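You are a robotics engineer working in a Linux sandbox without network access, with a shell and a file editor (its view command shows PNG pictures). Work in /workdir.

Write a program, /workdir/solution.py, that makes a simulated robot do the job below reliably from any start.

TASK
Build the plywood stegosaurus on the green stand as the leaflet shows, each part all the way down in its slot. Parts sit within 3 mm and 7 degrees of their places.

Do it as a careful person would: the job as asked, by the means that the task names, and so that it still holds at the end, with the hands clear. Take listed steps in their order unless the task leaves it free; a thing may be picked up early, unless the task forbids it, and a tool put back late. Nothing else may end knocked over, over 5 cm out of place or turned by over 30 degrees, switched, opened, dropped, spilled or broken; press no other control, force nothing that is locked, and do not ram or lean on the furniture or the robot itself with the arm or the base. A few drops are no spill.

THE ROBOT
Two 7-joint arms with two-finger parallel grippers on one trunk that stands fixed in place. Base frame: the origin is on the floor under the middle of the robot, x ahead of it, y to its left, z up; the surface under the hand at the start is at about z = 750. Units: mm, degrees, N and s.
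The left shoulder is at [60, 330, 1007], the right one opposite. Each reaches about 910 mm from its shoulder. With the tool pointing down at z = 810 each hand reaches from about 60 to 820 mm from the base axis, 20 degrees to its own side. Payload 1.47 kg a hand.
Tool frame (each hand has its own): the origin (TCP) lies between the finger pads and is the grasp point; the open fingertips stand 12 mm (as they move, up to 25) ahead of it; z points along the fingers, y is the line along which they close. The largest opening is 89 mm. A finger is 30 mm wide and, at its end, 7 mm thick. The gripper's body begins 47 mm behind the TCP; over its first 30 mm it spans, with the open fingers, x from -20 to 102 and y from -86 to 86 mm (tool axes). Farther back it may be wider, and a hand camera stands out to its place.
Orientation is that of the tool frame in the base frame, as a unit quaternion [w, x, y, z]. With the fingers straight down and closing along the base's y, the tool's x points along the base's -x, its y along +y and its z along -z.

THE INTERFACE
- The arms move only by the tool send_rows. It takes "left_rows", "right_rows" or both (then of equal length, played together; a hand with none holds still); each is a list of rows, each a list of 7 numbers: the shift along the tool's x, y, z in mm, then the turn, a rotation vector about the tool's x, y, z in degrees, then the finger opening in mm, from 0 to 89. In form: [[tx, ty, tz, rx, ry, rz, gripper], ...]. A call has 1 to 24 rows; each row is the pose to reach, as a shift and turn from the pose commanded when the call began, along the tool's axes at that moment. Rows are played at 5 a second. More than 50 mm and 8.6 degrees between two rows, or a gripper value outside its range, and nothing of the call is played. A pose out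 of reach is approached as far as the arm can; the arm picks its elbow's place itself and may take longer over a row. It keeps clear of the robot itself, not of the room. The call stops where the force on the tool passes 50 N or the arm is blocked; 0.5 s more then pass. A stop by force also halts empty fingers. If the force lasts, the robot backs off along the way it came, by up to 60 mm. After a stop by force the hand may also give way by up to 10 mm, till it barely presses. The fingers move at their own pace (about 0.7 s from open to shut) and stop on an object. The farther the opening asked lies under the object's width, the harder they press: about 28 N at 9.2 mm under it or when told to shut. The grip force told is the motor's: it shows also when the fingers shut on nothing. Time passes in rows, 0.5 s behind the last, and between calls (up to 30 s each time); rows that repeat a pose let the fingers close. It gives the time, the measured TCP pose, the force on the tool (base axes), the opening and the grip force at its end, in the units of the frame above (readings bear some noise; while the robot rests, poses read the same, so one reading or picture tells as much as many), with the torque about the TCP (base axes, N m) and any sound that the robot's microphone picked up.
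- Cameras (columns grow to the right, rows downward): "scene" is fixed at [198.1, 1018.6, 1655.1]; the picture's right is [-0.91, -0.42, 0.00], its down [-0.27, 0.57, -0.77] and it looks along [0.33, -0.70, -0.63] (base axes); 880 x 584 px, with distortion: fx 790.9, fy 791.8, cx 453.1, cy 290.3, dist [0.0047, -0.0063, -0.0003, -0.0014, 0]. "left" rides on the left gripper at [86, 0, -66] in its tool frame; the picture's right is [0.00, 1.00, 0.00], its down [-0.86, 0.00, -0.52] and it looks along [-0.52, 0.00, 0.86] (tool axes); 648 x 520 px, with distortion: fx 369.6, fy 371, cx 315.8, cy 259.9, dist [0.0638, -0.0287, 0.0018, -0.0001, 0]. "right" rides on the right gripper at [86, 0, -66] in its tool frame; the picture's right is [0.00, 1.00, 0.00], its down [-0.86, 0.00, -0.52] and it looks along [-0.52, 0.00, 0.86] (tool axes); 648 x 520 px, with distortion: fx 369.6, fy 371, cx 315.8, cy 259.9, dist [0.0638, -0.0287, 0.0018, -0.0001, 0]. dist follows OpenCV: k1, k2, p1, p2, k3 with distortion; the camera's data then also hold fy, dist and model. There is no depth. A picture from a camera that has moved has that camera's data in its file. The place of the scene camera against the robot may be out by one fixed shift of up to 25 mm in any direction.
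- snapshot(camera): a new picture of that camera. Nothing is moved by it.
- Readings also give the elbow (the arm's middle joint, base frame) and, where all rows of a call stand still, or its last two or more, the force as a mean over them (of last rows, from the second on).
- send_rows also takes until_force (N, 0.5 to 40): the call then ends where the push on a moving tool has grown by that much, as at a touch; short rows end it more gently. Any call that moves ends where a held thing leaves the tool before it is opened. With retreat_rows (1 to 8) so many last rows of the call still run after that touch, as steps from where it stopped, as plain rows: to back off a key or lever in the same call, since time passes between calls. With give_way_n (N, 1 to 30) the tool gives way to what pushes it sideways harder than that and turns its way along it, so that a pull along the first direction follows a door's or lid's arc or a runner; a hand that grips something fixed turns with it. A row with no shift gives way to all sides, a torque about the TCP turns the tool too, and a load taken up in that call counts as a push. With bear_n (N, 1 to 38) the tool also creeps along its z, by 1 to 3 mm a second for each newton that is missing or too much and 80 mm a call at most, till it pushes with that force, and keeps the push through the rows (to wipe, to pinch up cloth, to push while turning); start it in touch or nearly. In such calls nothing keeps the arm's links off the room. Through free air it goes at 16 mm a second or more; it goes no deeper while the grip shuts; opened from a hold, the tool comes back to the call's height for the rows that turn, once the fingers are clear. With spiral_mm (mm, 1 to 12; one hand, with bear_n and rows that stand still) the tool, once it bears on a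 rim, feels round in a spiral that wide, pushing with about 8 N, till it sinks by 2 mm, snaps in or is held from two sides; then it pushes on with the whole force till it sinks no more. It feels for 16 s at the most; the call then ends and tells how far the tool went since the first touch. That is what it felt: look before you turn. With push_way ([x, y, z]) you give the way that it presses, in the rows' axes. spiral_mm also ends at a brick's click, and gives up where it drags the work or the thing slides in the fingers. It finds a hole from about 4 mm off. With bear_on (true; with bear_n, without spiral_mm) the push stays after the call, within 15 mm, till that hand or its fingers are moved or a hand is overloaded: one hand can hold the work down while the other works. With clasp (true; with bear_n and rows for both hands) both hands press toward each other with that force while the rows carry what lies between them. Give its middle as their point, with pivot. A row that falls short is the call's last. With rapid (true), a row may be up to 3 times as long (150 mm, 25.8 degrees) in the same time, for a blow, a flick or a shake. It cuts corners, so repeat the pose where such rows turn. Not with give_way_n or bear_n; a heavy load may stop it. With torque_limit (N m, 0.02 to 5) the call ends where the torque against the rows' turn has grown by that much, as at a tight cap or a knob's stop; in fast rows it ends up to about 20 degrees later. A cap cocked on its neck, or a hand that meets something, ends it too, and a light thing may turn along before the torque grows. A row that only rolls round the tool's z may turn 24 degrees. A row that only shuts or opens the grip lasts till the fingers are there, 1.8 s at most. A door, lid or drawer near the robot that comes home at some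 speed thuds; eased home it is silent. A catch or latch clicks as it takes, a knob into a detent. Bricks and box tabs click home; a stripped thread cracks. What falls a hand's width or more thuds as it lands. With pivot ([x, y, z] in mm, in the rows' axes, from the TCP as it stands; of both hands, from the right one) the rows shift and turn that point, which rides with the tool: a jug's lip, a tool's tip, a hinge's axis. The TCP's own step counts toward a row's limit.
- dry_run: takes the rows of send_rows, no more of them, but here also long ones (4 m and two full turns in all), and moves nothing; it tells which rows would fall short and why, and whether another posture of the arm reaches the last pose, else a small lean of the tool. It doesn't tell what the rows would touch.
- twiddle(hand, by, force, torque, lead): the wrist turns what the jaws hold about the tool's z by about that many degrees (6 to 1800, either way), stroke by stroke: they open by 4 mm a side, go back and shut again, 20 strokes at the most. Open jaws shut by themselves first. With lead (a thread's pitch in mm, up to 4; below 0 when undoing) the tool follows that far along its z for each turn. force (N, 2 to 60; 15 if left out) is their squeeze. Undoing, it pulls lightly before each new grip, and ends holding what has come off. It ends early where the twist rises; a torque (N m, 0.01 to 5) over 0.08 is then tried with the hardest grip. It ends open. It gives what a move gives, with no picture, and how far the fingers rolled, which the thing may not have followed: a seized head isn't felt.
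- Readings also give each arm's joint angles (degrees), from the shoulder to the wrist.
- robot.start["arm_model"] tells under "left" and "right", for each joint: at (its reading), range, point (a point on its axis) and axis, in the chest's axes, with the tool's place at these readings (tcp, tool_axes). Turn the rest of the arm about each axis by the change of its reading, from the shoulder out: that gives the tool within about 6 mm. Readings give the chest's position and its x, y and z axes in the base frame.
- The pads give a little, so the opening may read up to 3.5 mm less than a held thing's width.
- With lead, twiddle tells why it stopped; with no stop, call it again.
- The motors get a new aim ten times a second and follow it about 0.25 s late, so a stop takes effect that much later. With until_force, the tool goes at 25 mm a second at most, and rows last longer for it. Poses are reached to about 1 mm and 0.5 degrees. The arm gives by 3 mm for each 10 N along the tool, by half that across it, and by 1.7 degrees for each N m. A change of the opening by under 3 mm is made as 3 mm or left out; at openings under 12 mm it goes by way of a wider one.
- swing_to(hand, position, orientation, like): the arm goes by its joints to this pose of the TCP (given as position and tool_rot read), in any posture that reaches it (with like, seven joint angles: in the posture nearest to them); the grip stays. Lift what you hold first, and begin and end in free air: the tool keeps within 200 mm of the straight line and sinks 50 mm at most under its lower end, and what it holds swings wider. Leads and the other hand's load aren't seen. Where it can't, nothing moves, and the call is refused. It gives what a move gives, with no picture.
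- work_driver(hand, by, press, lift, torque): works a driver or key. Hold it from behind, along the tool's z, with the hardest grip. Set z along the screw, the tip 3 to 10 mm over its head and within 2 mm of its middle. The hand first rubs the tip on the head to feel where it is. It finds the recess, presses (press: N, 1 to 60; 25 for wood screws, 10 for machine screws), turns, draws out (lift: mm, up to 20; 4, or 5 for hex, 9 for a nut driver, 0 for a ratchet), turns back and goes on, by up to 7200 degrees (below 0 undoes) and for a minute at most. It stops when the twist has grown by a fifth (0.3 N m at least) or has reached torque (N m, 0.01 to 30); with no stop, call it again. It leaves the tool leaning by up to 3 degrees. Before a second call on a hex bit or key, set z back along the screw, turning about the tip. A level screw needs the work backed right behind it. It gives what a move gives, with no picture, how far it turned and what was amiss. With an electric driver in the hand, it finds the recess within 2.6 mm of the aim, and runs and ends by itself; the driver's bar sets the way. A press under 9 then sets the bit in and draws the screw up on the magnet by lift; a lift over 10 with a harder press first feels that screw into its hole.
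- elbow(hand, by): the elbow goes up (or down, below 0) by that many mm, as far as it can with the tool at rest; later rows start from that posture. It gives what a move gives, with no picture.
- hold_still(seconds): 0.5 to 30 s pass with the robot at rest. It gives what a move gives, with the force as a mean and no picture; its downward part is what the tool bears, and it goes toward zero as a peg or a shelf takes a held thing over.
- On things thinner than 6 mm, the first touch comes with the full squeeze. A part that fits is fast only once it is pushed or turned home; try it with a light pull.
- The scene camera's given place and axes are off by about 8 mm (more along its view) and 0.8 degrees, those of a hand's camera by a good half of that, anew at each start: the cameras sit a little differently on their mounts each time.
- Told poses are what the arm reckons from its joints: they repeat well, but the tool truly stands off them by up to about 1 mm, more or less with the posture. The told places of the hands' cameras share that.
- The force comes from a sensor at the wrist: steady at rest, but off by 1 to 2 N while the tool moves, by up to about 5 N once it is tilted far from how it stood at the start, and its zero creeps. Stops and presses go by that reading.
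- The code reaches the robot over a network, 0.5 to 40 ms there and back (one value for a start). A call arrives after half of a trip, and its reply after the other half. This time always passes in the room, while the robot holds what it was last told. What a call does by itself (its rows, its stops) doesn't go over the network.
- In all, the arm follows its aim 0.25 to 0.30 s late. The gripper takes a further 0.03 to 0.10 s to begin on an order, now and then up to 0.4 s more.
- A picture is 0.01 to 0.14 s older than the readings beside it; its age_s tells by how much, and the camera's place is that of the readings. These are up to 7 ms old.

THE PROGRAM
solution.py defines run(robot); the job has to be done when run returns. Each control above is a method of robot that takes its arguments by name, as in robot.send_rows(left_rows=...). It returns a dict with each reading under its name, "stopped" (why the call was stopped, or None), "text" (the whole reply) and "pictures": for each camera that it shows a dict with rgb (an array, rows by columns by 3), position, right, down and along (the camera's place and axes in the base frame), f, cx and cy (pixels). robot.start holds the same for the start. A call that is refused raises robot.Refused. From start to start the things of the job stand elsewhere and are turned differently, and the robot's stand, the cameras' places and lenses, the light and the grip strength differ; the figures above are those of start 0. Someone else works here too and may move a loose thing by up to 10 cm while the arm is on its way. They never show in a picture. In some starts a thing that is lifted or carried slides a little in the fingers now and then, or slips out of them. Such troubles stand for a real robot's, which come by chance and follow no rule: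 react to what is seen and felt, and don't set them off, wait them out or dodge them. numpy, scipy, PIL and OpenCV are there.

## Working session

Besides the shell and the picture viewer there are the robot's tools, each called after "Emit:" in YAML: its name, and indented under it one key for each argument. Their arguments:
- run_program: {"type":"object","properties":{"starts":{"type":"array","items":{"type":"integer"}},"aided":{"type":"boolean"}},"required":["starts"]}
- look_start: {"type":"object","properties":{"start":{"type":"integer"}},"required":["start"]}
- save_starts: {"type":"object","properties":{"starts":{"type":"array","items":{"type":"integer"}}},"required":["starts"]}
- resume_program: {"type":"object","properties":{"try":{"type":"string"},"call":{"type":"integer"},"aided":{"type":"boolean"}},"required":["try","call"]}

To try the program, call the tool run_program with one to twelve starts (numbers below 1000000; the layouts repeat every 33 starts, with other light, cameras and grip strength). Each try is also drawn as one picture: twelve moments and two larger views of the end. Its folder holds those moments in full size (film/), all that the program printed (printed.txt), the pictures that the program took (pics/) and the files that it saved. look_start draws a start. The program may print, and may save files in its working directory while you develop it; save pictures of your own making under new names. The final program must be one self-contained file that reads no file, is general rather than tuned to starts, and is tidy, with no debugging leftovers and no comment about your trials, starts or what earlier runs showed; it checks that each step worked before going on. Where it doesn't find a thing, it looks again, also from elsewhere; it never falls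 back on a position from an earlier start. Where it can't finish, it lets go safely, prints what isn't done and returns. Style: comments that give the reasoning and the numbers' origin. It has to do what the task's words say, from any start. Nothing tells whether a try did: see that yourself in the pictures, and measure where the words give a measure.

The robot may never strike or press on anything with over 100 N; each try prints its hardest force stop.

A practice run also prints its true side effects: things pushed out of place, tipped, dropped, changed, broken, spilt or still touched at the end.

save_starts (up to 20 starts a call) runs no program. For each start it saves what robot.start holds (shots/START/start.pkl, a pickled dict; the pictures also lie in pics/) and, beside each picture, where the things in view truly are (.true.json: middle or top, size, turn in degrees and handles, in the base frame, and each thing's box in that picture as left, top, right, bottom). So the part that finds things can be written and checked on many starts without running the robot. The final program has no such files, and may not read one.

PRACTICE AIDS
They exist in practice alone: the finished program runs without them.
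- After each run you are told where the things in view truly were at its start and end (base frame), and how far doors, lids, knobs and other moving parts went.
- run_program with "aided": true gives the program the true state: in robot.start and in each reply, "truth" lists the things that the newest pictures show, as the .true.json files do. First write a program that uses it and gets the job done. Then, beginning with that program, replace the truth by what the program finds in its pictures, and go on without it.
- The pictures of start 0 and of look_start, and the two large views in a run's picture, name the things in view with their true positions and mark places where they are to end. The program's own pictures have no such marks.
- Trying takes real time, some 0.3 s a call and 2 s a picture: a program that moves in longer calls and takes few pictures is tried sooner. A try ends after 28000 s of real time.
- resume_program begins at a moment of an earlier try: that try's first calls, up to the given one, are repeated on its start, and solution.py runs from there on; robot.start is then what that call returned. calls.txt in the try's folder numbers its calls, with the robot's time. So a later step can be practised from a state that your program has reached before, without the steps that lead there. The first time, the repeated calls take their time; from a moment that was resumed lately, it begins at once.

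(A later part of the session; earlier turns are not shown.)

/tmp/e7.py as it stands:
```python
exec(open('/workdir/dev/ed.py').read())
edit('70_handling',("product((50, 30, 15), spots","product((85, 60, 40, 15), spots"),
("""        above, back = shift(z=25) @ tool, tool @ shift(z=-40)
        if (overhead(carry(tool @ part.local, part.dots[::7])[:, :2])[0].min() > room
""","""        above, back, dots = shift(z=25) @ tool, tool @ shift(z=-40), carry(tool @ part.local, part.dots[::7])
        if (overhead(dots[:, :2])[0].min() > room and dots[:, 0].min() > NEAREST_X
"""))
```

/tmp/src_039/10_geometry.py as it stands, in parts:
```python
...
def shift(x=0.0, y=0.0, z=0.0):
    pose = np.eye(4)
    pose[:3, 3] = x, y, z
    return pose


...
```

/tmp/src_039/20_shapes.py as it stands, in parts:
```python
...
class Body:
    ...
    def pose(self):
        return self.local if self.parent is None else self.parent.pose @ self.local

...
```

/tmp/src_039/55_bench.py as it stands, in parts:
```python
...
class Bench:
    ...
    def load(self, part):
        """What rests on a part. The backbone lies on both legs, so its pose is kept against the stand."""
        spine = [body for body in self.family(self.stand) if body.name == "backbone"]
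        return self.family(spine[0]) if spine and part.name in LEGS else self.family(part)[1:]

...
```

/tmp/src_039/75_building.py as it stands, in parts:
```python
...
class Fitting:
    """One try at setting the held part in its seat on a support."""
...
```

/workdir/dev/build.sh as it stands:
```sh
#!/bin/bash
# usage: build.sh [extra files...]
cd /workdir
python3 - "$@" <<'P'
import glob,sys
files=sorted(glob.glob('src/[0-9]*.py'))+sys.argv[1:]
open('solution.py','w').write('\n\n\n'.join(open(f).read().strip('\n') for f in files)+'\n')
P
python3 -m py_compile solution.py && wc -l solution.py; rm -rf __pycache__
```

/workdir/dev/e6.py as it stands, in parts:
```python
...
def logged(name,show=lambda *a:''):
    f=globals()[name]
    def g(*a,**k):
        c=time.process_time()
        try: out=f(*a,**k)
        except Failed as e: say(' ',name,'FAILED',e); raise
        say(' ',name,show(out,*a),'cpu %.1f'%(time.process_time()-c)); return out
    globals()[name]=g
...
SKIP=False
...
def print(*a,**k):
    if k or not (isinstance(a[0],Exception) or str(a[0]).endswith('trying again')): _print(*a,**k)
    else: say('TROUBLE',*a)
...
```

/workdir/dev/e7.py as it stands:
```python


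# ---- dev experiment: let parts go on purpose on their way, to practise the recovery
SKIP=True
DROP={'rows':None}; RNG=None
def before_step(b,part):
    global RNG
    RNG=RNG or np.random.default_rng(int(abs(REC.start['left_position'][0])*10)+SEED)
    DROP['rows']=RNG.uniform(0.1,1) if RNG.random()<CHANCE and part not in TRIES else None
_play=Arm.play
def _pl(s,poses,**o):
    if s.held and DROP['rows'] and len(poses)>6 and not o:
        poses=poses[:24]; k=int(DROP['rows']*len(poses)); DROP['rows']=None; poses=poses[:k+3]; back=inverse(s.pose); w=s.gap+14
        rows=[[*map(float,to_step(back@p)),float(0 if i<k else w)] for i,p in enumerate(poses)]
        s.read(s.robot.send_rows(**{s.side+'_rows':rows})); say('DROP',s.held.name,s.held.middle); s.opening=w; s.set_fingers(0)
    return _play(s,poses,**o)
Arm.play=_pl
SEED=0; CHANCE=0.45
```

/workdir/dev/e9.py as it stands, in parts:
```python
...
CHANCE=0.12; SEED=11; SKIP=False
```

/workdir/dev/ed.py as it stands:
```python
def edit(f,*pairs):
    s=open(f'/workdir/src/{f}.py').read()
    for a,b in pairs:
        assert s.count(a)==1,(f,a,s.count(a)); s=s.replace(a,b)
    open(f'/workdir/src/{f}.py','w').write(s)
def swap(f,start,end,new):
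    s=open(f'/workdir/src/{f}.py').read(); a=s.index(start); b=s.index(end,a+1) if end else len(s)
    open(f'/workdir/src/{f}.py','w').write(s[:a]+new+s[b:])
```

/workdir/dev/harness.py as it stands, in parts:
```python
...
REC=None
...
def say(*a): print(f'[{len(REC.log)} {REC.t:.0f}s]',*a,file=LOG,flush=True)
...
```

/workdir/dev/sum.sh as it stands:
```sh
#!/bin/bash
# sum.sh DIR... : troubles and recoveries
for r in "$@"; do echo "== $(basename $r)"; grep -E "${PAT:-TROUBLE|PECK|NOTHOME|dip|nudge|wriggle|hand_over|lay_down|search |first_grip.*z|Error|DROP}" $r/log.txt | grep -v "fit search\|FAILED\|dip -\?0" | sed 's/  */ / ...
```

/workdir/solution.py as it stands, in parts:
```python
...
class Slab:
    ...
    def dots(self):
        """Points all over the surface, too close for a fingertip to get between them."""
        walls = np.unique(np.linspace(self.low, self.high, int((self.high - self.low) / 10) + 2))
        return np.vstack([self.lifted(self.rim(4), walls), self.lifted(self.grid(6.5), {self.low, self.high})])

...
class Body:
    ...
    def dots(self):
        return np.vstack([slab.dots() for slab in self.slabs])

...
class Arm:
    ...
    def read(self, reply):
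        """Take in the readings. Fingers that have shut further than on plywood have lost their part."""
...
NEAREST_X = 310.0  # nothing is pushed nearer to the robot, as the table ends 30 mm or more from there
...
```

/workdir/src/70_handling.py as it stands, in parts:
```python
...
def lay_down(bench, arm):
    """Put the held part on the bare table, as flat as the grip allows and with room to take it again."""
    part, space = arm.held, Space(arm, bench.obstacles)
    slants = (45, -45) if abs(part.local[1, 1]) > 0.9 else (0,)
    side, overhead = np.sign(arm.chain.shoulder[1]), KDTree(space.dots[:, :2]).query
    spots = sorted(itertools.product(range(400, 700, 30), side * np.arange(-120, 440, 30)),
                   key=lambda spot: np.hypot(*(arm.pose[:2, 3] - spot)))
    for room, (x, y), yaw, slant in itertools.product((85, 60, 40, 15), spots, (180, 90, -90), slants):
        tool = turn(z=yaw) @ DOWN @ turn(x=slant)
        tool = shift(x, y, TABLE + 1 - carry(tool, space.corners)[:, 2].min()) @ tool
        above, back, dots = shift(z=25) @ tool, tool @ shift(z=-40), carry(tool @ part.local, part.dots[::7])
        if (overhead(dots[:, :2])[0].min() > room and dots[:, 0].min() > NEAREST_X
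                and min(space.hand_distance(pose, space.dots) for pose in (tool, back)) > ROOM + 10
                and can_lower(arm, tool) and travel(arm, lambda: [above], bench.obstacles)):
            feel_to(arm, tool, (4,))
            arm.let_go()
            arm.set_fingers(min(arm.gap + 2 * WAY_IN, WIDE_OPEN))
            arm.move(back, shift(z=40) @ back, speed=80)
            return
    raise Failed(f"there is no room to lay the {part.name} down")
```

```bash
cd /workdir && export OMP_NUM_THREADS=1; cat > /tmp/e8.py <<'E'
exec(open('/workdir/dev/ed.py').read())
edit('70_handling',("""    for room, (x, y), yaw, slant in""","""    corner = NEAREST_X, space.dots[:, 1].min()  # the table reaches at least as far as what stands on it
    for room, (x, y), yaw, slant in"""),("dots[:, 0].min() > NEAREST_X","(dots[:, :2] > corner).all()"))
E
python3 /tmp/e8.py; dev/build.sh; awk 'length>116' solution.py; sed -n 1,45p solution.py; sed -n '/^def lay_down/,/^# ---/p' solution.py; python3 /tmp/c12.py 039_start30;  python3 -m pyflakes solution.py 2>&1 | head
```

```text
2614 solution.py
"""Builds the plywood stegosaurus on its green stand, in the leaflet's order.

Everything on the table is known by its shape and is found by fitting that shape's edges to the
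pictures of the two hand cameras. The stand is first pushed to where both hands reach it. Then each
part is checked where it stands, taken by its faces, lined up over its slot by sight, eased down,
let go and measured. A part that slips or isn't in its place is searched for and taken again, if
need be by way of the other hand. At the end the whole model is measured once more.

Units are mm, degrees, N and s. Poses are in the robot's base frame unless a comment says otherwise.
"""

import contextlib
import copy
import functools
import heapq
import itertools

import cv2
import numpy as np
from scipy import ndimage
from scipy.spatial import KDTree
from scipy.spatial.distance import cdist
from scipy.spatial.transform import Rotation

# ----------------------------------------------------------------------------------------------
# Poses: 4 x 4 matrices, in mm and degrees
# ----------------------------------------------------------------------------------------------


def shift(x=0.0, y=0.0, z=0.0):
    pose = np.eye(4)
    pose[:3, 3] = x, y, z
    return pose


def turn(x=0.0, y=0.0, z=0.0):
    """The pose that turns by this rotation vector."""
    pose = np.eye(4)
    pose[:3, :3] = cv2.Rodrigues(np.radians([float(x), float(y), float(z)]))[0]
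    return pose


def inverse(pose):
    back = np.eye(4)
    back[:3, :3] = pose[:3, :3].T
def lay_down(bench, arm):
    """Put the held part on the bare table, as flat as the grip allows and with room to take it again."""
    part, space = arm.held, Space(arm, bench.obstacles)
    slants = (45, -45) if abs(part.local[1, 1]) > 0.9 else (0,)
    side, overhead = np.sign(arm.chain.shoulder[1]), KDTree(space.dots[:, :2]).query
    spots = sorted(itertools.product(range(400, 700, 30), side * np.arange(-120, 440, 30)),
                   key=lambda spot: np.hypot(*(arm.pose[:2, 3] - spot)))
    corner = NEAREST_X, space.dots[:, 1].min()  # the table reaches at least as far as what stands on it
    for room, (x, y), yaw, slant in itertools.product((85, 60, 40, 15), spots, (180, 90, -90), slants):
        tool = turn(z=yaw) @ DOWN @ turn(x=slant)
        tool = shift(x, y, TABLE + 1 - carry(tool, space.corners)[:, 2].min()) @ tool
        above, back, dots = shift(z=25) @ tool, tool @ shift(z=-40), carry(tool @ part.local, part.dots[::7])
        if (overhead(dots[:, :2])[0].min() > room and (dots[:, :2] > corner).all()
                and min(space.hand_distance(pose, space.dots) for pose in (tool, back)) > ROOM + 10
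                and can_lower(arm, tool) and travel(arm, lambda: [above], bench.obstacles)):
            feel_to(arm, tool, (4,))
            arm.let_go()
            arm.set_fingers(min(arm.gap + 2 * WAY_IN, WIDE_OPEN))
            arm.move(back, shift(z=40) @ back, speed=80)
            return
    raise Failed(f"there is no room to lay the {part.name} down")


# ----------------------------------------------------------------------------------------------
039_start30 l backbone(400,420)r101 0s True; l long rib(400,390)r88 0s True; l plain rib(400,390)r90 0s True; l plain rib(400,390)r90 0s True; l short rib(400,360)r82 0s True; l wide ring(400,360)r94 0s True; l wide ring(580,240)r69 0s rim; r wide ring(400,-240)r58 0s True; l narrow ring(400,360)r98 0s True; l spike fork(400,360)r95 0s True; r large plate(580,-90)r65 0s True; r small plate(400,-270)r86 0s True; r small plate(400,-270)r86 0s True
python3.13: No module named pyflakes
```

```bash
cd /workdir && cat > dev/e11.py <<'E'
# ---- dev experiment: some parts miss their slots in all rounds of their first fitting
VICTIM={}; _lw3=Fitting.lower
def _lw4(S,f):
    if not VICTIM:
        k=int(abs(REC.start['left_position'][0])*10)%3
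        VICTIM['names']=(('foreleg','short rib','large plate'),('plain rib','narrow ring','small plate'),('hind leg','long rib','wide ring'))[k]; say('VICTIM',VICTIM['names'])
    if S.part.name in VICTIM['names'] and VICTIM.setdefault(S.part.name,S) is S:
        S.error=shift(*(4.0*S.support.pose[:3,0]))@S.error; say('DROP stuck',S.part.name)
    return _lw3(S,f)
Fitting.lower=_lw4
logged('settle',lambda o,b,p,*w: f'{p.name} {o}'); CHANCE=0.0; SKIP=False
E
python3 - <<'E'
import pickle
for s in range(33): print(s,int(abs(pickle.load(open(f'/workdir/shots/{s}/start.pkl','rb'))['left_position'][0])*10)%3,end='; ')
E
dev/build.sh dev/harness.py dev/dump.py dev/e6.py dev/e7.py dev/e11.py; rm -rf /tmp/src_040; cp -r src /tmp/src_040
```

```text
0 0; 1 2; 2 0; 3 0; 4 1; 5 1; 6 2; 7 0; 8 2; 9 2; 10 1; 11 0; 12 1; 13 0; 14 2; 15 2; 16 0; 17 0; 18 0; 19 2; 20 0; 21 0; 22 0; 23 2; 24 2; 25 0; 26 2; 27 0; 28 1; 29 1; 30 0; 31 2; 32 0; 2813 solution.py
```

Emit:
run_program:
  starts: [13,5,28,24,19]

```text
start 13: the program ran to its end; ended at 2299 s after 1529 calls; force stops 0; side effects: none; picture: runs/040_start13/film.png
truly, at the start (base frame, mm): model stand middle [487.0, 70.0, 760.0], turned -173.0 degrees; hind leg frame middle [698.0, 473.0, 815.0], turned 1.0 degrees; foreleg frame middle [700.0, 393.0, 808.0], turned 1.0 degrees; short rib middle [517.0, 349.0, 787.0], turned 1.0 degrees; small back plate middle [592.0, -253.0, 779.0], turned -85.0 degrees; small back plate middle [648.0, -329.0, 779.0], turned -85.0 degrees; plain rib middle [606.0, 471.0, 790.0], turned 1.0 degrees; long rib middle [699.0, 433.0, 796.0], turned 1.0 degrees; large back plate middle [599.0, -333.0, 784.0], turned -85.0 degrees; large back plate middle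 [692.0, -245.0, 784.0], turned -85.0 degrees; plain rib middle [701.0, 353.0, 790.0], turned 1.0 degrees; short rib middle [607.0, 431.0, 787.0], turned 1.0 degrees; small back plate middle [642.0, -249.0, 779.0], turned -85.0 degrees; small back plate middle [698.0, -325.0, 779.0], turned -85.0 degrees; wide bone ring middle [516.0, 389.0, 777.0], turned 1.0 degrees; wide bone ring middle [609.0, 351.0, 777.0], turned 1.0 degrees
truly, at the end (base frame, mm): model stand middle [448.0, 40.0, 760.0], turned -94.0 degrees; hind leg frame middle [454.0, 123.0, 817.0], turned -4.0 degrees; foreleg frame middle [441.0, -44.0, 810.0], turned -5.0 degrees; short rib middle [443.0, -16.0, 851.0], turned -2.0 degrees; small back plate middle [438.0, 97.0, 886.0], turned -94.0 degrees; small back plate middle [466.0, 94.0, 886.0], turned -95.0 degrees; plain rib middle [450.0, 68.0, 856.0], turned -4.0 degrees; long rib middle [448.0, 39.0, 853.0], turned -9.0 degrees; large back plate middle [434.0, 42.0, 894.0], turned -99.0 degrees; large back plate middle [462.0, 37.0, 894.0], turned 80.0 degrees; plain rib middle [446.0, 12.0, 853.0], turned -4.0 degrees; short rib middle [452.0, 95.0, 859.0], turned -5.0 degrees; small back plate middle [429.0, -16.0, 878.0], turned -92.0 degrees; small back plate middle [458.0, -17.0, 878.0], turned -95.0 degrees; wide bone ring middle [457.0, 155.0, 849.0], turned -4.0 degrees; wide bone ring middle [439.0, -74.0, 829.0], turned -4.0 degrees
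The stegosaurus is built.
real 3338 cpu 503

start 5: the program ran to its end; ended at 2527 s after 1628 calls; force stops 0; side effects: none; picture: runs/040_start5/film.png
truly, at the start (base frame, mm): model stand middle [626.0, 183.0, 760.0], turned 91.0 degrees; hind leg frame middle [744.0, 584.0, 815.0], turned 3.0 degrees; foreleg frame middle [747.0, 504.0, 808.0], turned 3.0 degrees; short rib middle [565.0, 456.0, 787.0], turned 3.0 degrees; small back plate middle [621.0, -131.0, 779.0], turned -81.0 degrees; small back plate middle [683.0, -202.0, 779.0], turned -81.0 degrees; plain rib middle [652.0, 580.0, 790.0], turned 3.0 degrees; long rib middle [745.0, 544.0, 796.0], turned 3.0 degrees; large back plate middle [633.0, -210.0, 784.0], turned -81.0 degrees; large back plate middle [720.0, -115.0, 784.0], turned -81.0 degrees; plain rib middle [749.0, 464.0, 790.0], turned 3.0 degrees; short rib middle [654.0, 540.0, 787.0], turned 3.0 degrees; small back plate middle [670.0, -123.0, 779.0], turned -81.0 degrees; small back plate middle [732.0, -194.0, 779.0], turned -81.0 degrees; wide bone ring middle [563.0, 496.0, 777.0], turned 3.0 degrees; wide bone ring middle [657.0, 460.0, 777.0], turned 3.0 degrees
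truly, at the end (base frame, mm): model stand middle [455.0, 29.0, 760.0], turned -91.0 degrees; hind leg frame middle [455.0, 113.0, 817.0], turned 0.0 degrees; foreleg frame middle [454.0, -55.0, 810.0], turned -1.0 degrees; short rib middle [454.0, -27.0, 851.0], turned 3.0 degrees; small back plate middle [441.0, 85.0, 886.0], turned -93.0 degrees; small back plate middle [469.0, 84.0, 886.0], turned -90.0 degrees; plain rib middle [455.0, 57.0, 856.0], turned 0.0 degrees; long rib middle [455.0, 29.0, 853.0], turned 0.0 degrees; large back plate middle [441.0, 29.0, 894.0], turned -90.0 degrees; large back plate middle [469.0, 28.0, 894.0], turned -90.0 degrees; plain rib middle [454.0, 1.0, 853.0], turned 0.0 degrees; short rib middle [455.0, 85.0, 859.0], turned -3.0 degrees; small back plate middle [440.0, -28.0, 878.0], turned -87.0 degrees; small back plate middle [468.0, -26.0, 878.0], turned 94.0 degrees; wide bone ring middle [456.0, 144.0, 849.0], turned 0.0 degrees; wide bone ring middle [454.0, -85.0, 829.0], turned 0.0 degrees
The stegosaurus is built.
real 3488 cpu 545

start 28: the program ran to its end; ended at 2263 s after 1495 calls; force stops 0; side effects: none; picture: runs/040_start28/film.png
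truly, at the start (base frame, mm): model stand middle [622.0, 125.0, 760.0], turned -87.0 degrees; hind leg frame middle [760.0, 544.0, 815.0], turned 3.0 degrees; foreleg frame middle [764.0, 464.0, 808.0], turned 3.0 degrees; short rib middle [582.0, 415.0, 787.0], turned 3.0 degrees; small back plate middle [686.0, -147.0, 779.0], turned -101.0 degrees; small back plate middle [721.0, -235.0, 779.0], turned -101.0 degrees; plain rib middle [668.0, 539.0, 790.0], turned 3.0 degrees; long rib middle [762.0, 504.0, 796.0], turned 3.0 degrees; large back plate middle [672.0, -226.0, 784.0], turned -101.0 degrees; large back plate middle [785.0, -166.0, 784.0], turned -101.0 degrees; plain rib middle [766.0, 424.0, 790.0], turned 3.0 degrees; short rib middle [670.0, 499.0, 787.0], turned 3.0 degrees; small back plate middle [736.0, -157.0, 779.0], turned -101.0 degrees; small back plate middle [770.0, -244.0, 779.0], turned -101.0 degrees; wide bone ring middle [580.0, 455.0, 777.0], turned 3.0 degrees; wide bone ring middle [674.0, 419.0, 777.0], turned 3.0 degrees
truly, at the end (base frame, mm): model stand middle [439.0, 10.0, 760.0], turned -89.0 degrees; hind leg frame middle [438.0, 94.0, 817.0], turned 1.0 degrees; foreleg frame middle [440.0, -74.0, 810.0], turned 1.0 degrees; short rib middle [440.0, -45.0, 851.0], turned 1.0 degrees; small back plate middle [424.0, 66.0, 886.0], turned -89.0 degrees; small back plate middle [452.0, 67.0, 886.0], turned -90.0 degrees; plain rib middle [439.0, 38.0, 856.0], turned 1.0 degrees; long rib middle [439.0, 10.0, 853.0], turned 1.0 degrees; large back plate middle [425.0, 10.0, 894.0], turned -89.0 degrees; large back plate middle [453.0, 10.0, 894.0], turned -89.0 degrees; plain rib middle [440.0, -18.0, 853.0],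 turned 1.0 degrees; short rib middle [438.0, 66.0, 859.0], turned 0.0 degrees; small back plate middle [426.0, -46.0, 878.0], turned -89.0 degrees; small back plate middle [454.0, -45.0, 878.0], turned -89.0 degrees; wide bone ring middle [437.0, 126.0, 849.0], turned 1.0 degrees; wide bone ring middle [441.0, -104.0, 829.0], turned 1.0 degrees
The stegosaurus is built.
real 3267 cpu 467

start 24: the program ran to its end; ended at 2743 s after 1787 calls; force stops 0; side effects: none; picture: runs/040_start24/film.png
truly, at the start (base frame, mm): model stand middle [491.0, 106.0, 760.0], turned -43.0 degrees; hind leg frame middle [666.0, 526.0, 815.0], turned 3.0 degrees; foreleg frame middle [671.0, 446.0, 808.0], turned 3.0 degrees; short rib middle [489.0, 395.0, 787.0], turned 3.0 degrees; small back plate middle [585.0, -146.0, 779.0], turned -87.0 degrees; small back plate middle [639.0, -223.0, 779.0], turned -87.0 degrees; plain rib middle [574.0, 520.0, 790.0], turned 3.0 degrees; long rib middle [669.0, 486.0, 796.0], turned 3.0 degrees; large back plate middle [589.0, -226.0, 784.0], turned -87.0 degrees; large back plate middle [685.0, -141.0, 784.0], turned -87.0 degrees; plain rib middle [673.0, 406.0, 790.0], turned 3.0 degrees; short rib middle [577.0, 481.0, 787.0], turned 3.0 degrees; small back plate middle [635.0, -143.0, 779.0], turned -87.0 degrees; small back plate middle [689.0, -221.0, 779.0], turned -87.0 degrees; wide bone ring middle [487.0, 435.0, 777.0], turned 3.0 degrees; wide bone ring middle [581.0, 401.0, 777.0], turned 3.0 degrees
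truly, at the end (base frame, mm): model stand middle [412.0, 45.0, 760.0], turned -90.0 degrees; hind leg frame middle [412.0, 129.0, 817.0], turned -180.0 degrees; foreleg frame middle [412.0, -39.0, 810.0], turned 0.0 degrees; short rib middle [412.0, -11.0, 851.0], turned 1.0 degrees; small back plate middle [398.0, 101.0, 886.0], turned -90.0 degrees; small back plate middle [426.0, 100.0, 886.0], turned -91.0 degrees; plain rib middle [412.0, 73.0, 856.0], turned 0.0 degrees; long rib middle [412.0, 45.0, 853.0], turned 180.0 degrees; large back plate middle [398.0, 45.0, 894.0], turned -90.0 degrees; large back plate middle [426.0, 45.0, 894.0], turned -90.0 degrees; plain rib middle [412.0, 17.0, 853.0], turned 0.0 degrees; short rib middle [412.0, 101.0, 859.0], turned -1.0 degrees; small back plate middle [398.0, -12.0, 878.0], turned -90.0 degrees; small back plate middle [426.0, -11.0, 878.0], turned -89.0 degrees; wide bone ring middle [412.0, 161.0, 849.0], turned 0.0 degrees; wide bone ring middle [412.0, -69.0, 829.0], turned 180.0 degrees
the backbone has left its seat
The stegosaurus is built.
real 3763 cpu 557

start 19: the program ran to its end; ended at 2651 s after 1688 calls; force stops 0; side effects: none; picture: runs/040_start19/film.png
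truly, at the start (base frame, mm): model stand middle [538.0, 115.0, 760.0], turned 79.0 degrees; hind leg frame middle [689.0, 492.0, 815.0], turned 0.0 degrees; foreleg frame middle [689.0, 412.0, 808.0], turned 0.0 degrees; short rib middle [505.0, 372.0, 787.0], turned 0.0 degrees; small back plate middle [583.0, -221.0, 779.0], turned -82.0 degrees; small back plate middle [644.0, -294.0, 779.0], turned -82.0 degrees; plain rib middle [597.0, 492.0, 790.0], turned 0.0 degrees; long rib middle [689.0, 452.0, 796.0], turned 0.0 degrees; large back plate middle [594.0, -301.0, 784.0], turned -82.0 degrees; large back plate middle [682.0, -208.0, 784.0], turned -82.0 degrees; plain rib middle [689.0, 372.0, 790.0], turned 0.0 degrees; short rib middle [597.0, 452.0, 787.0], turned 0.0 degrees; small back plate middle [633.0, -215.0, 779.0], turned -82.0 degrees; small back plate middle [693.0, -287.0, 779.0], turned -82.0 degrees; wide bone ring middle [505.0, 412.0, 777.0], turned 0.0 degrees; wide bone ring middle [597.0, 372.0, 777.0], turned 0.0 degrees
truly, at the end (base frame, mm): model stand middle [447.0, 66.0, 760.0], turned -89.0 degrees; hind leg frame middle [445.0, 150.0, 817.0], turned -179.0 degrees; foreleg frame middle [449.0, -18.0, 810.0], turned 2.0 degrees; short rib middle [449.0, 10.0, 851.0], turned -1.0 degrees; small back plate middle [431.0, 121.0, 886.0], turned -88.0 degrees; small back plate middle [459.0, 122.0, 886.0], turned -89.0 degrees; plain rib middle [446.0, 94.0, 856.0], turned 2.0 degrees; long rib middle [447.0, 66.0, 853.0], turned -179.0 degrees; large back plate middle [433.0, 65.0, 894.0], turned -89.0 degrees; large back plate middle [461.0, 66.0, 894.0], turned -89.0 degrees; plain rib middle [448.0, 38.0, 853.0],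 turned 2.0 degrees; short rib middle [445.0, 122.0, 859.0], turned 2.0 degrees; small back plate middle [435.0, 10.0, 878.0], turned -88.0 degrees; small back plate middle [463.0, 10.0, 878.0], turned -92.0 degrees; wide bone ring middle [444.0, 182.0, 849.0], turned 2.0 degrees; wide bone ring middle [451.0, -48.0, 829.0], turned -179.0 degrees
The stegosaurus is built.
real 3644 cpu 527
```

```bash
cd /workdir; PAT='TROUBLE|settle|lay_down|Error|VICTIM|GAVE|INSPECT' N=90 dev/sum.sh runs/040_start* | sed 's/INSPECT [^;]*/INSPECT/g; s/\[[0-9]*\] \[/[/g' | cut -c1-1500; grep -n -B14 -A3 "settle" runs/040_start24/log.txt | grep -v find_tilt | cut -c1-200 | head -50; grep INSPECT runs/040_start13/log.txt | tail -1
```

```text
== 040_start13
[159] VICTIM ('foreleg', 'short rib', 'large plate');[252] GAVE UP the foreleg hasn't gone into its place;[252] ! foreleg hasn't gone into its place;[257] lay_down ;[276] INSPECT;[633] GAVE UP the short rib hasn't gone into its place;[633] ! short rib hasn't gone into its place;[638] lay_down ;[656] INSPECT;[1108] GAVE UP the large plate hasn't gone into its place;[1108] ! large plate hasn't gone into its place;[1113] lay_down ;[1131] INSPECT;[1525] INSPECT;
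== 040_start19
[244] VICTIM ('hind leg', 'long rib', 'wide ring');[291] GAVE UP the hind leg hasn't gone into its place;[291] ! hind leg hasn't gone into its place;[296] lay_down ;[315] INSPECT;[599] GAVE UP the long rib hasn't gone into its place;[599] ! long rib hasn't gone into its place;[604] lay_down ;[622] INSPECT;[1007] GAVE UP the wide ring hasn't gone into its place;[1007] ! wide ring hasn't gone into its place;[1012] lay_down ;[1031] INSPECT;[1684] INSPECT;
== 040_start24
[144] VICTIM ('hind leg', 'long rib', 'wide ring');[191] GAVE UP the hind leg hasn't gone into its place;[191] ! hind leg hasn't gone into its place;[196] lay_down ;[215] INSPECT;[477] GAVE UP the long rib hasn't gone into its place;[477] ! long rib hasn't gone into its place;[482] lay_down ;[500] INSPECT;[739] ! short rib slipped out of the fingers;[1013] GAVE UP the wide ring hasn't gone into its place;[1013] ! wide ring hasn't gone into its place;[1018] lay_down ;[1036] INSPECT;[1047] settle backbone True ;[1065] INSPECT;[1280] ! spike fork slipped out of the fingers;[1783] INSPECT;
== 040_start28
[171] VICTIM ('plain rib', 'narrow ring', 'small plate');[400] GAVE UP the plain rib hasn't gone into its place;[400] ! plain rib hasn't gone into its place;[405] lay_down ;[423] INSPECT;[623] ! short rib slipped out of the fingers;[755] ! wide ring slipped out of the fingers;[918] GAVE UP the narrow ring hasn't gone into its place;[918] ! narrow ring hasn't gone into its place;[923] lay_down ;[942] INSPECT;[1491] INSPECT;
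== 040_start5
[240] VICTIM ('plain rib', 'narrow ring', 'small plate');[468] GAVE UP the plain rib hasn't gone into its place;[468] ! plain rib hasn't gone into its place;[473] lay_down ;[491] INSPECT;[913] GAVE UP the narrow ring hasn't gone into its place;[913] ! narrow ring hasn't gone into its place;[920] lay_down ;[938] INSPECT;[1290] GAVE UP the small plate hasn't gone into its place;[1290] ! small plate hasn't gone into its place;[1295] lay_down ;[1313] INSPECT;[1624] INSPECT;
780-[1011 1569s]     fit fit_held 2 wide ring [ 1.23  0.27 -0.6  -0.07 -0.54  0.01] m 0.46 n32
781-[1011 1569s]     fit fit_held 2 wide ring [ 0.7   0.18 -0.31 -0.03 -1.91 -0.03] m 0.34 n30
782-[1011 1569s]     fit fit_held 2 wide ring [-0.83 -0.02  1.23  0.01  6.29  0.  ] m 0.42 n34
783-[1011 1569s]     fit fit_held 2 wide ring [-0.24 -0.08 -0.27  0.04  0.03  0.01] m 0.71 n32
784-[1013 1580s] GAVE UP the wide ring hasn't gone into its place
785-[1013 1580s] TROUBLE the wide ring hasn't gone into its place
786-[1018 1596s]   lay_down  cpu 0.3
792-[1036 1620s]     fit inspect 4 backbone [-0.15 -0.06 -0.04 -0.11 -0.03 -0.  ] m 0.88 n597
793-[1036 1620s] INSPECT 0.3/1.9 0.2/3.3 8.2/5.3 0.2/0.3 0.7/0.1 0.2/0.2 1.1/0.1 0.7/0.4 899.8/44.8 31.8/90.0 56.0/90.0 173.5/90.0 122.5/90.0 99.3/90.0 76.6/89.8 79.5/90.0 42.8/89.9 42.7/89.9 48.2/89.
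794:[1047 1648s]   settle backbone True cpu 1.0
[1525 2278s] INSPECT 0.2/0.1 0.5/0.0 0.4/0.0 0.3/4.9 0.6/0.1 0.2/0.5 1.2/2.2 0.9/0.6 0.5/0.1 0.4/0.5 0.3/0.2 0.2/0.1 0.3/0.2 0.3/0.7 0.4/0.3 0.2/2.6 0.2/0.1 0.5/1.0 0.2/0.4 0.5/3.9
```

```bash
cd /workdir && python3 - <<'E'
exec(open('/workdir/dev/ed.py').read())
edit('10_geometry',("""need be by way of the other hand. At the end the whole model is measured once more.
""","""need be by way of the other hand; one that others rest on is eased back where it stands. At the end
the whole model is measured once more.
"""))
E
dev/build.sh; awk 'length>116' solution.py; grep -n -i "start[0-9 ]\|trial\|run 0\|debug\|pickle\|open(" solution.py | head -20; sed -n '/^def ease/,$p' solution.py; python3 - <<'E'
import ast,re
s=open('/workdir/solution.py').read(); t=ast.parse(s)
names=[n.name for n in ast.walk(t) if isinstance(n,(ast.FunctionDef,ast.ClassDef))]+[x.id for n in t.body if isinstance(n,ast.Assign) for tt in n.targets for x in ast.walk(tt) if isinstance(x,ast.Name)]
print('unused:',[n for n in set(names) if len(re.findall(r'\b'+n+r'\b',s))<2])
E
```

```text
2615 solution.py
154:        return np.array([start + run * k / n for start, run, n in zip(self.outline, self.runs, counts)
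805:        start = robot.start
1986:def ways_into_the_open(bench, part):
2027:    plans = ((arm, *poke) for way in ways_into_the_open(bench, part)[:9] for arm in bench.nearest_arms(part.middle)
def ease(bench, part, *way):
    """Grip a part of the model, lead it through these poses and let go; whether there was room to."""
    grips = sorted(face_grips(part), key=lambda grip: -pad_area(part, grip.tips))
    for room, arm in itertools.product((2.5, 1.0), bench.nearest_arms(part.middle)):
        here = Space(arm, bench.obstacles).around(part.middle)
        for grip in (grip for both in grips for grip in both.both_ways()):
            tool, rise = part.pose @ grip.tool, rise_over(part, grip)
            if gets_at(here, tool, grip.width, room) and can_lift(arm, tool, rise):
                close_on(bench, arm, part, grip, 0)
                arm.move(*(bench.stand.pose @ pose @ grip.tool for pose in way), speed=5, until_force=15)
                arm.set_fingers(grip.width + WAY_OUT)
                arm.move(shift(*(rise * way_out(tool))) @ arm.pose, speed=60, until_force=15)
                return True
    return False


def settle(bench, part, support, seat):
    """Ease a part home that others rest on, as lifting it out would spill them; whether that could be tried.

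    A backbone that was tipped by over 15 mm may have come down beside its notch, on a leg that had
    leaned over meanwhile. That leg is swung under the notch. Drawn up by 4 mm, it leans 4.7 degrees.
    """
    print(f"the {part.name} has left its seat")
    if part.name != "backbone":
        return ease(bench, part, inverse(bench.stand.pose) @ support.pose @ seat)
    mouths = {name: (x, 0, notch_mouth(x)) for name, x in LEGS.items()}
    offsets = {name: carry(inverse(seat) @ part.local, mouth) - mouth for name, mouth in mouths.items()}
    leg = max((body for body in bench.parts if body.name in LEGS), key=lambda body: offsets[body.name][2])
    height, upright = HALF_OUTLINES[leg.name][-1][1], shift(LEGS[leg.name], 0, LEG_FOOT) @ turn(z=90)
    now, wanted = carry(leg.local, (0, 0, height))[0] - LEGS[leg.name], offsets[leg.name][0]
    lean = np.clip(np.degrees((wanted + 2 * np.sign(wanted - now)) / height), -4.7, 4.7)
    home = ways_round(leg, leg.local, upright)[0]
    swung = upright @ shift(z=7) @ turn(x=lean) @ shift(z=-3) @ inverse(upright) @ home
    return ease(bench, leg, shift(z=4) @ leg.local, swung, shift(z=4) @ home, home)


# ----------------------------------------------------------------------------------------------
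# The job
# ----------------------------------------------------------------------------------------------

ROUNDS, ATTEMPTS = 10, 4  # spells of work between inspections, and tries at one step in each


def prepare(bench):
    """Find everything, and bring the stand to where both hands can work on it."""
    views = bench.survey([bench.stand, *bench.racks.values()])
    bench.calibrate(views)
    bench.leaflet = locate_leaflet(bench.racks["holder"], views, bench.things)
    bench.parts[-1].local = bench.racks["plate rack"].pose @ shift(0, -80, 8)
    with contextlib.suppress(Failed):  # for now the skull is only sought to keep clear of it
        search(bench, bench.parts[-1])
    bring_stand(bench)
    bench.calibrate(bench.calibration_views())


def assign(bench):
    """The leaflet's steps, each as a part of the kit, the body that it goes on and its seat there."""
    spare, steps = list(bench.parts), []
    for kind, on, seat in leaflet_steps():
        part = next(part for part in spare if part.name == kind)
        spare.remove(part)
        steps.append((part, bench.stand if on is None else steps[on][0], seat))
    return steps


def is_home(part, support, seat):
    """Within 3 mm and 7 degrees is asked; the rest is a margin for the measurement.

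    The play of two joints may add up, so the turn is also taken against the stand, to which all is square.
    """
    apart, askew = seat_error(part, seat)
    built = inverse(part.lineage()[-1].pose) @ part.pose
    off_square = distance(turn(z=90 * round(heading(built) / 90)), built)[1]
    return part.parent is support and apart < 2.2 and max(askew, off_square) < 6.3


def fit_part(bench, part, support, seat):
    """One step of the leaflet. A part that is missed or lost on its way is looked for and tried again."""
    for _ in range(ATTEMPTS):
        try:
            arm = bench.holder(part) or take(bench, part, support.pose @ seat)
            if not turn_to_suit(bench, arm, support.pose @ seat):
                arm = hand_over(bench, arm, support.pose @ seat)
            if turn_to_suit(bench, arm, support.pose @ seat) and not Fitting(bench, arm, support, seat).carry_out():
                break  # the part or the model isn't where it seems; it takes a new grip and an inspection
            if is_home(part, support, seat):
                return
        except Failed as trouble:
            print(f"{trouble}; trying again")
        finally:
            for arm in bench.arms.values():
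                arm.reserved = []
    raise Failed(f"the {part.name} hasn't gone into its place")


def work(bench, steps):
    """Ease back what the last inspection found amiss, or else take the open steps in their order.

    A part that was home and is then seen to be disturbed calls for an inspection first.
    """
    amiss = [step for step in steps if not is_home(*step)]
    if any(settle(bench, *step) for step in amiss if bench.load(step[0])):
        return
    for step in [step for step in amiss if not bench.load(step[0])]:
        sound = [each for each in steps if is_home(*each)]
        fit_part(bench, *step)
        if not all(is_home(*each) for each in sound):
            return


def find_tilt(bench, spine, views):
    """Fit the backbone and its legs: as they were, home, or with it caught 16 mm up on either leg."""
    legs, results = [part for part in bench.parts if part.name in LEGS and part.parent is bench.stand], []
    pivots = [(shift(x, 0, notch_floor(x)), 5.5 * np.sign(x)) for x in (0, *LEGS.values())]
    for pose in [spine.local] + [shift(z=SPINE_BASE) @ at @ turn(y=tilt) @ inverse(at) for at, tilt in pivots]:
        spine.local = pose
        fit = Fit(views, bench.family(spine), bench.things, {spine: TIPPED}, (10, 6, 3))
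        results.append((fit.matched(), spine.local))
    spine.local = max(results, key=lambda result: result[0])[1]
    if legs:
        Fit(views, legs, bench.things, dict.fromkeys(legs, JUST_SET), (12, 6, 3))


def inspect(bench):
    """Measure the whole model from its four corners. A part is lost if neither it nor its load shows."""
    stand, views = bench.stand, []
    for x, bearing in ((-110, 125), (-110, -125), (70, 55), (70, -55)):
        points = carry(stand.pose, [(x + along, 0, 110) for along in (-70, 0, 70)])
        choices = [(away, heading(stand.pose) + bearing + off, elevation, 180)
                   for elevation in (35, 45, 55) for away in (300, 260) for off in (0, 15, -15, 30, -30)]
        looks = (bench.look_at(arm, points, choices) for arm in bench.nearest_arms(points[1]))
        views += itertools.islice(filter(None, looks), 1)
    free = {stand: on_table(4, 1), **{view.tool: VIEW_LEEWAY for view in views}}
    fit = Fit(views, [stand], bench.things, free, (12, 6, 3, 2))
    if len(views) < 2 or fit.matched(tolerance=1.8) < WELL_MATCHED:
        fit.undo()
        bench.survey([stand])
        raise Failed("the stand had to be found anew")
    parts = bench.family(stand)[1:]
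    for spine in (part for part in parts if part.name == "backbone"):
        find_tilt(bench, spine, views)
    fit = Fit(views, [stand] + parts, bench.things, {**free, **dict.fromkeys(parts, PLAY)}, (6, 3, 2))
    for part in [part for part in parts if fit.lacks(part) and all(map(fit.lacks, bench.load(part)))]:
        bench.lose(part)


@contextlib.contextmanager
def reported(robot):
    """Tell of a trouble and go on."""
    try:
        yield
    except (Failed, robot.Refused) as trouble:
        print(trouble)


def empty_hands(robot, bench):
    """Lay down whatever is still held after a step that has failed."""
    for arm in bench.arms.values():
        with reported(robot):
            if arm.held:
                lay_down(bench, arm)


def build(robot, bench, steps):
    """Work and inspect by turns; whether the model was at last seen to be right."""
    inspected = True
    for _ in range(ROUNDS):
        with reported(robot):
            if inspected:
                work(bench, steps)
        empty_hands(robot, bench)
        inspected = False
        with reported(robot):
            inspect(bench)
            inspected = True
        if inspected and all(is_home(*step) for step in steps):
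            return True
    return False


def run(robot):
    """Do the job, take both hands clear and tell how it stands."""
    bench = Bench(robot)
    steps, built = assign(bench), False
    for _ in range(ATTEMPTS):
        with reported(robot):
            prepare(bench)
            built = build(robot, bench, steps)
            break
    for arm in bench.arms.values():
        with reported(robot):
            go_to_rest(arm, bench.obstacles)
    missing = [part.name for part, support, seat in steps if not is_home(part, support, seat)]
    print("The stegosaurus is built." if built else
          f"Not done. Not in place: {', '.join(missing)}." if missing else "Not done: the model failed its check.")
unused: []
```

```bash
cd /workdir && cp solution.py /tmp/final_candidate_2.py; rm -rf /tmp/src_041; cp -r src /tmp/src_041; md5sum solution.py
```

```text
2ea9ab5b3117cf785890c63d408745ee  solution.py
```

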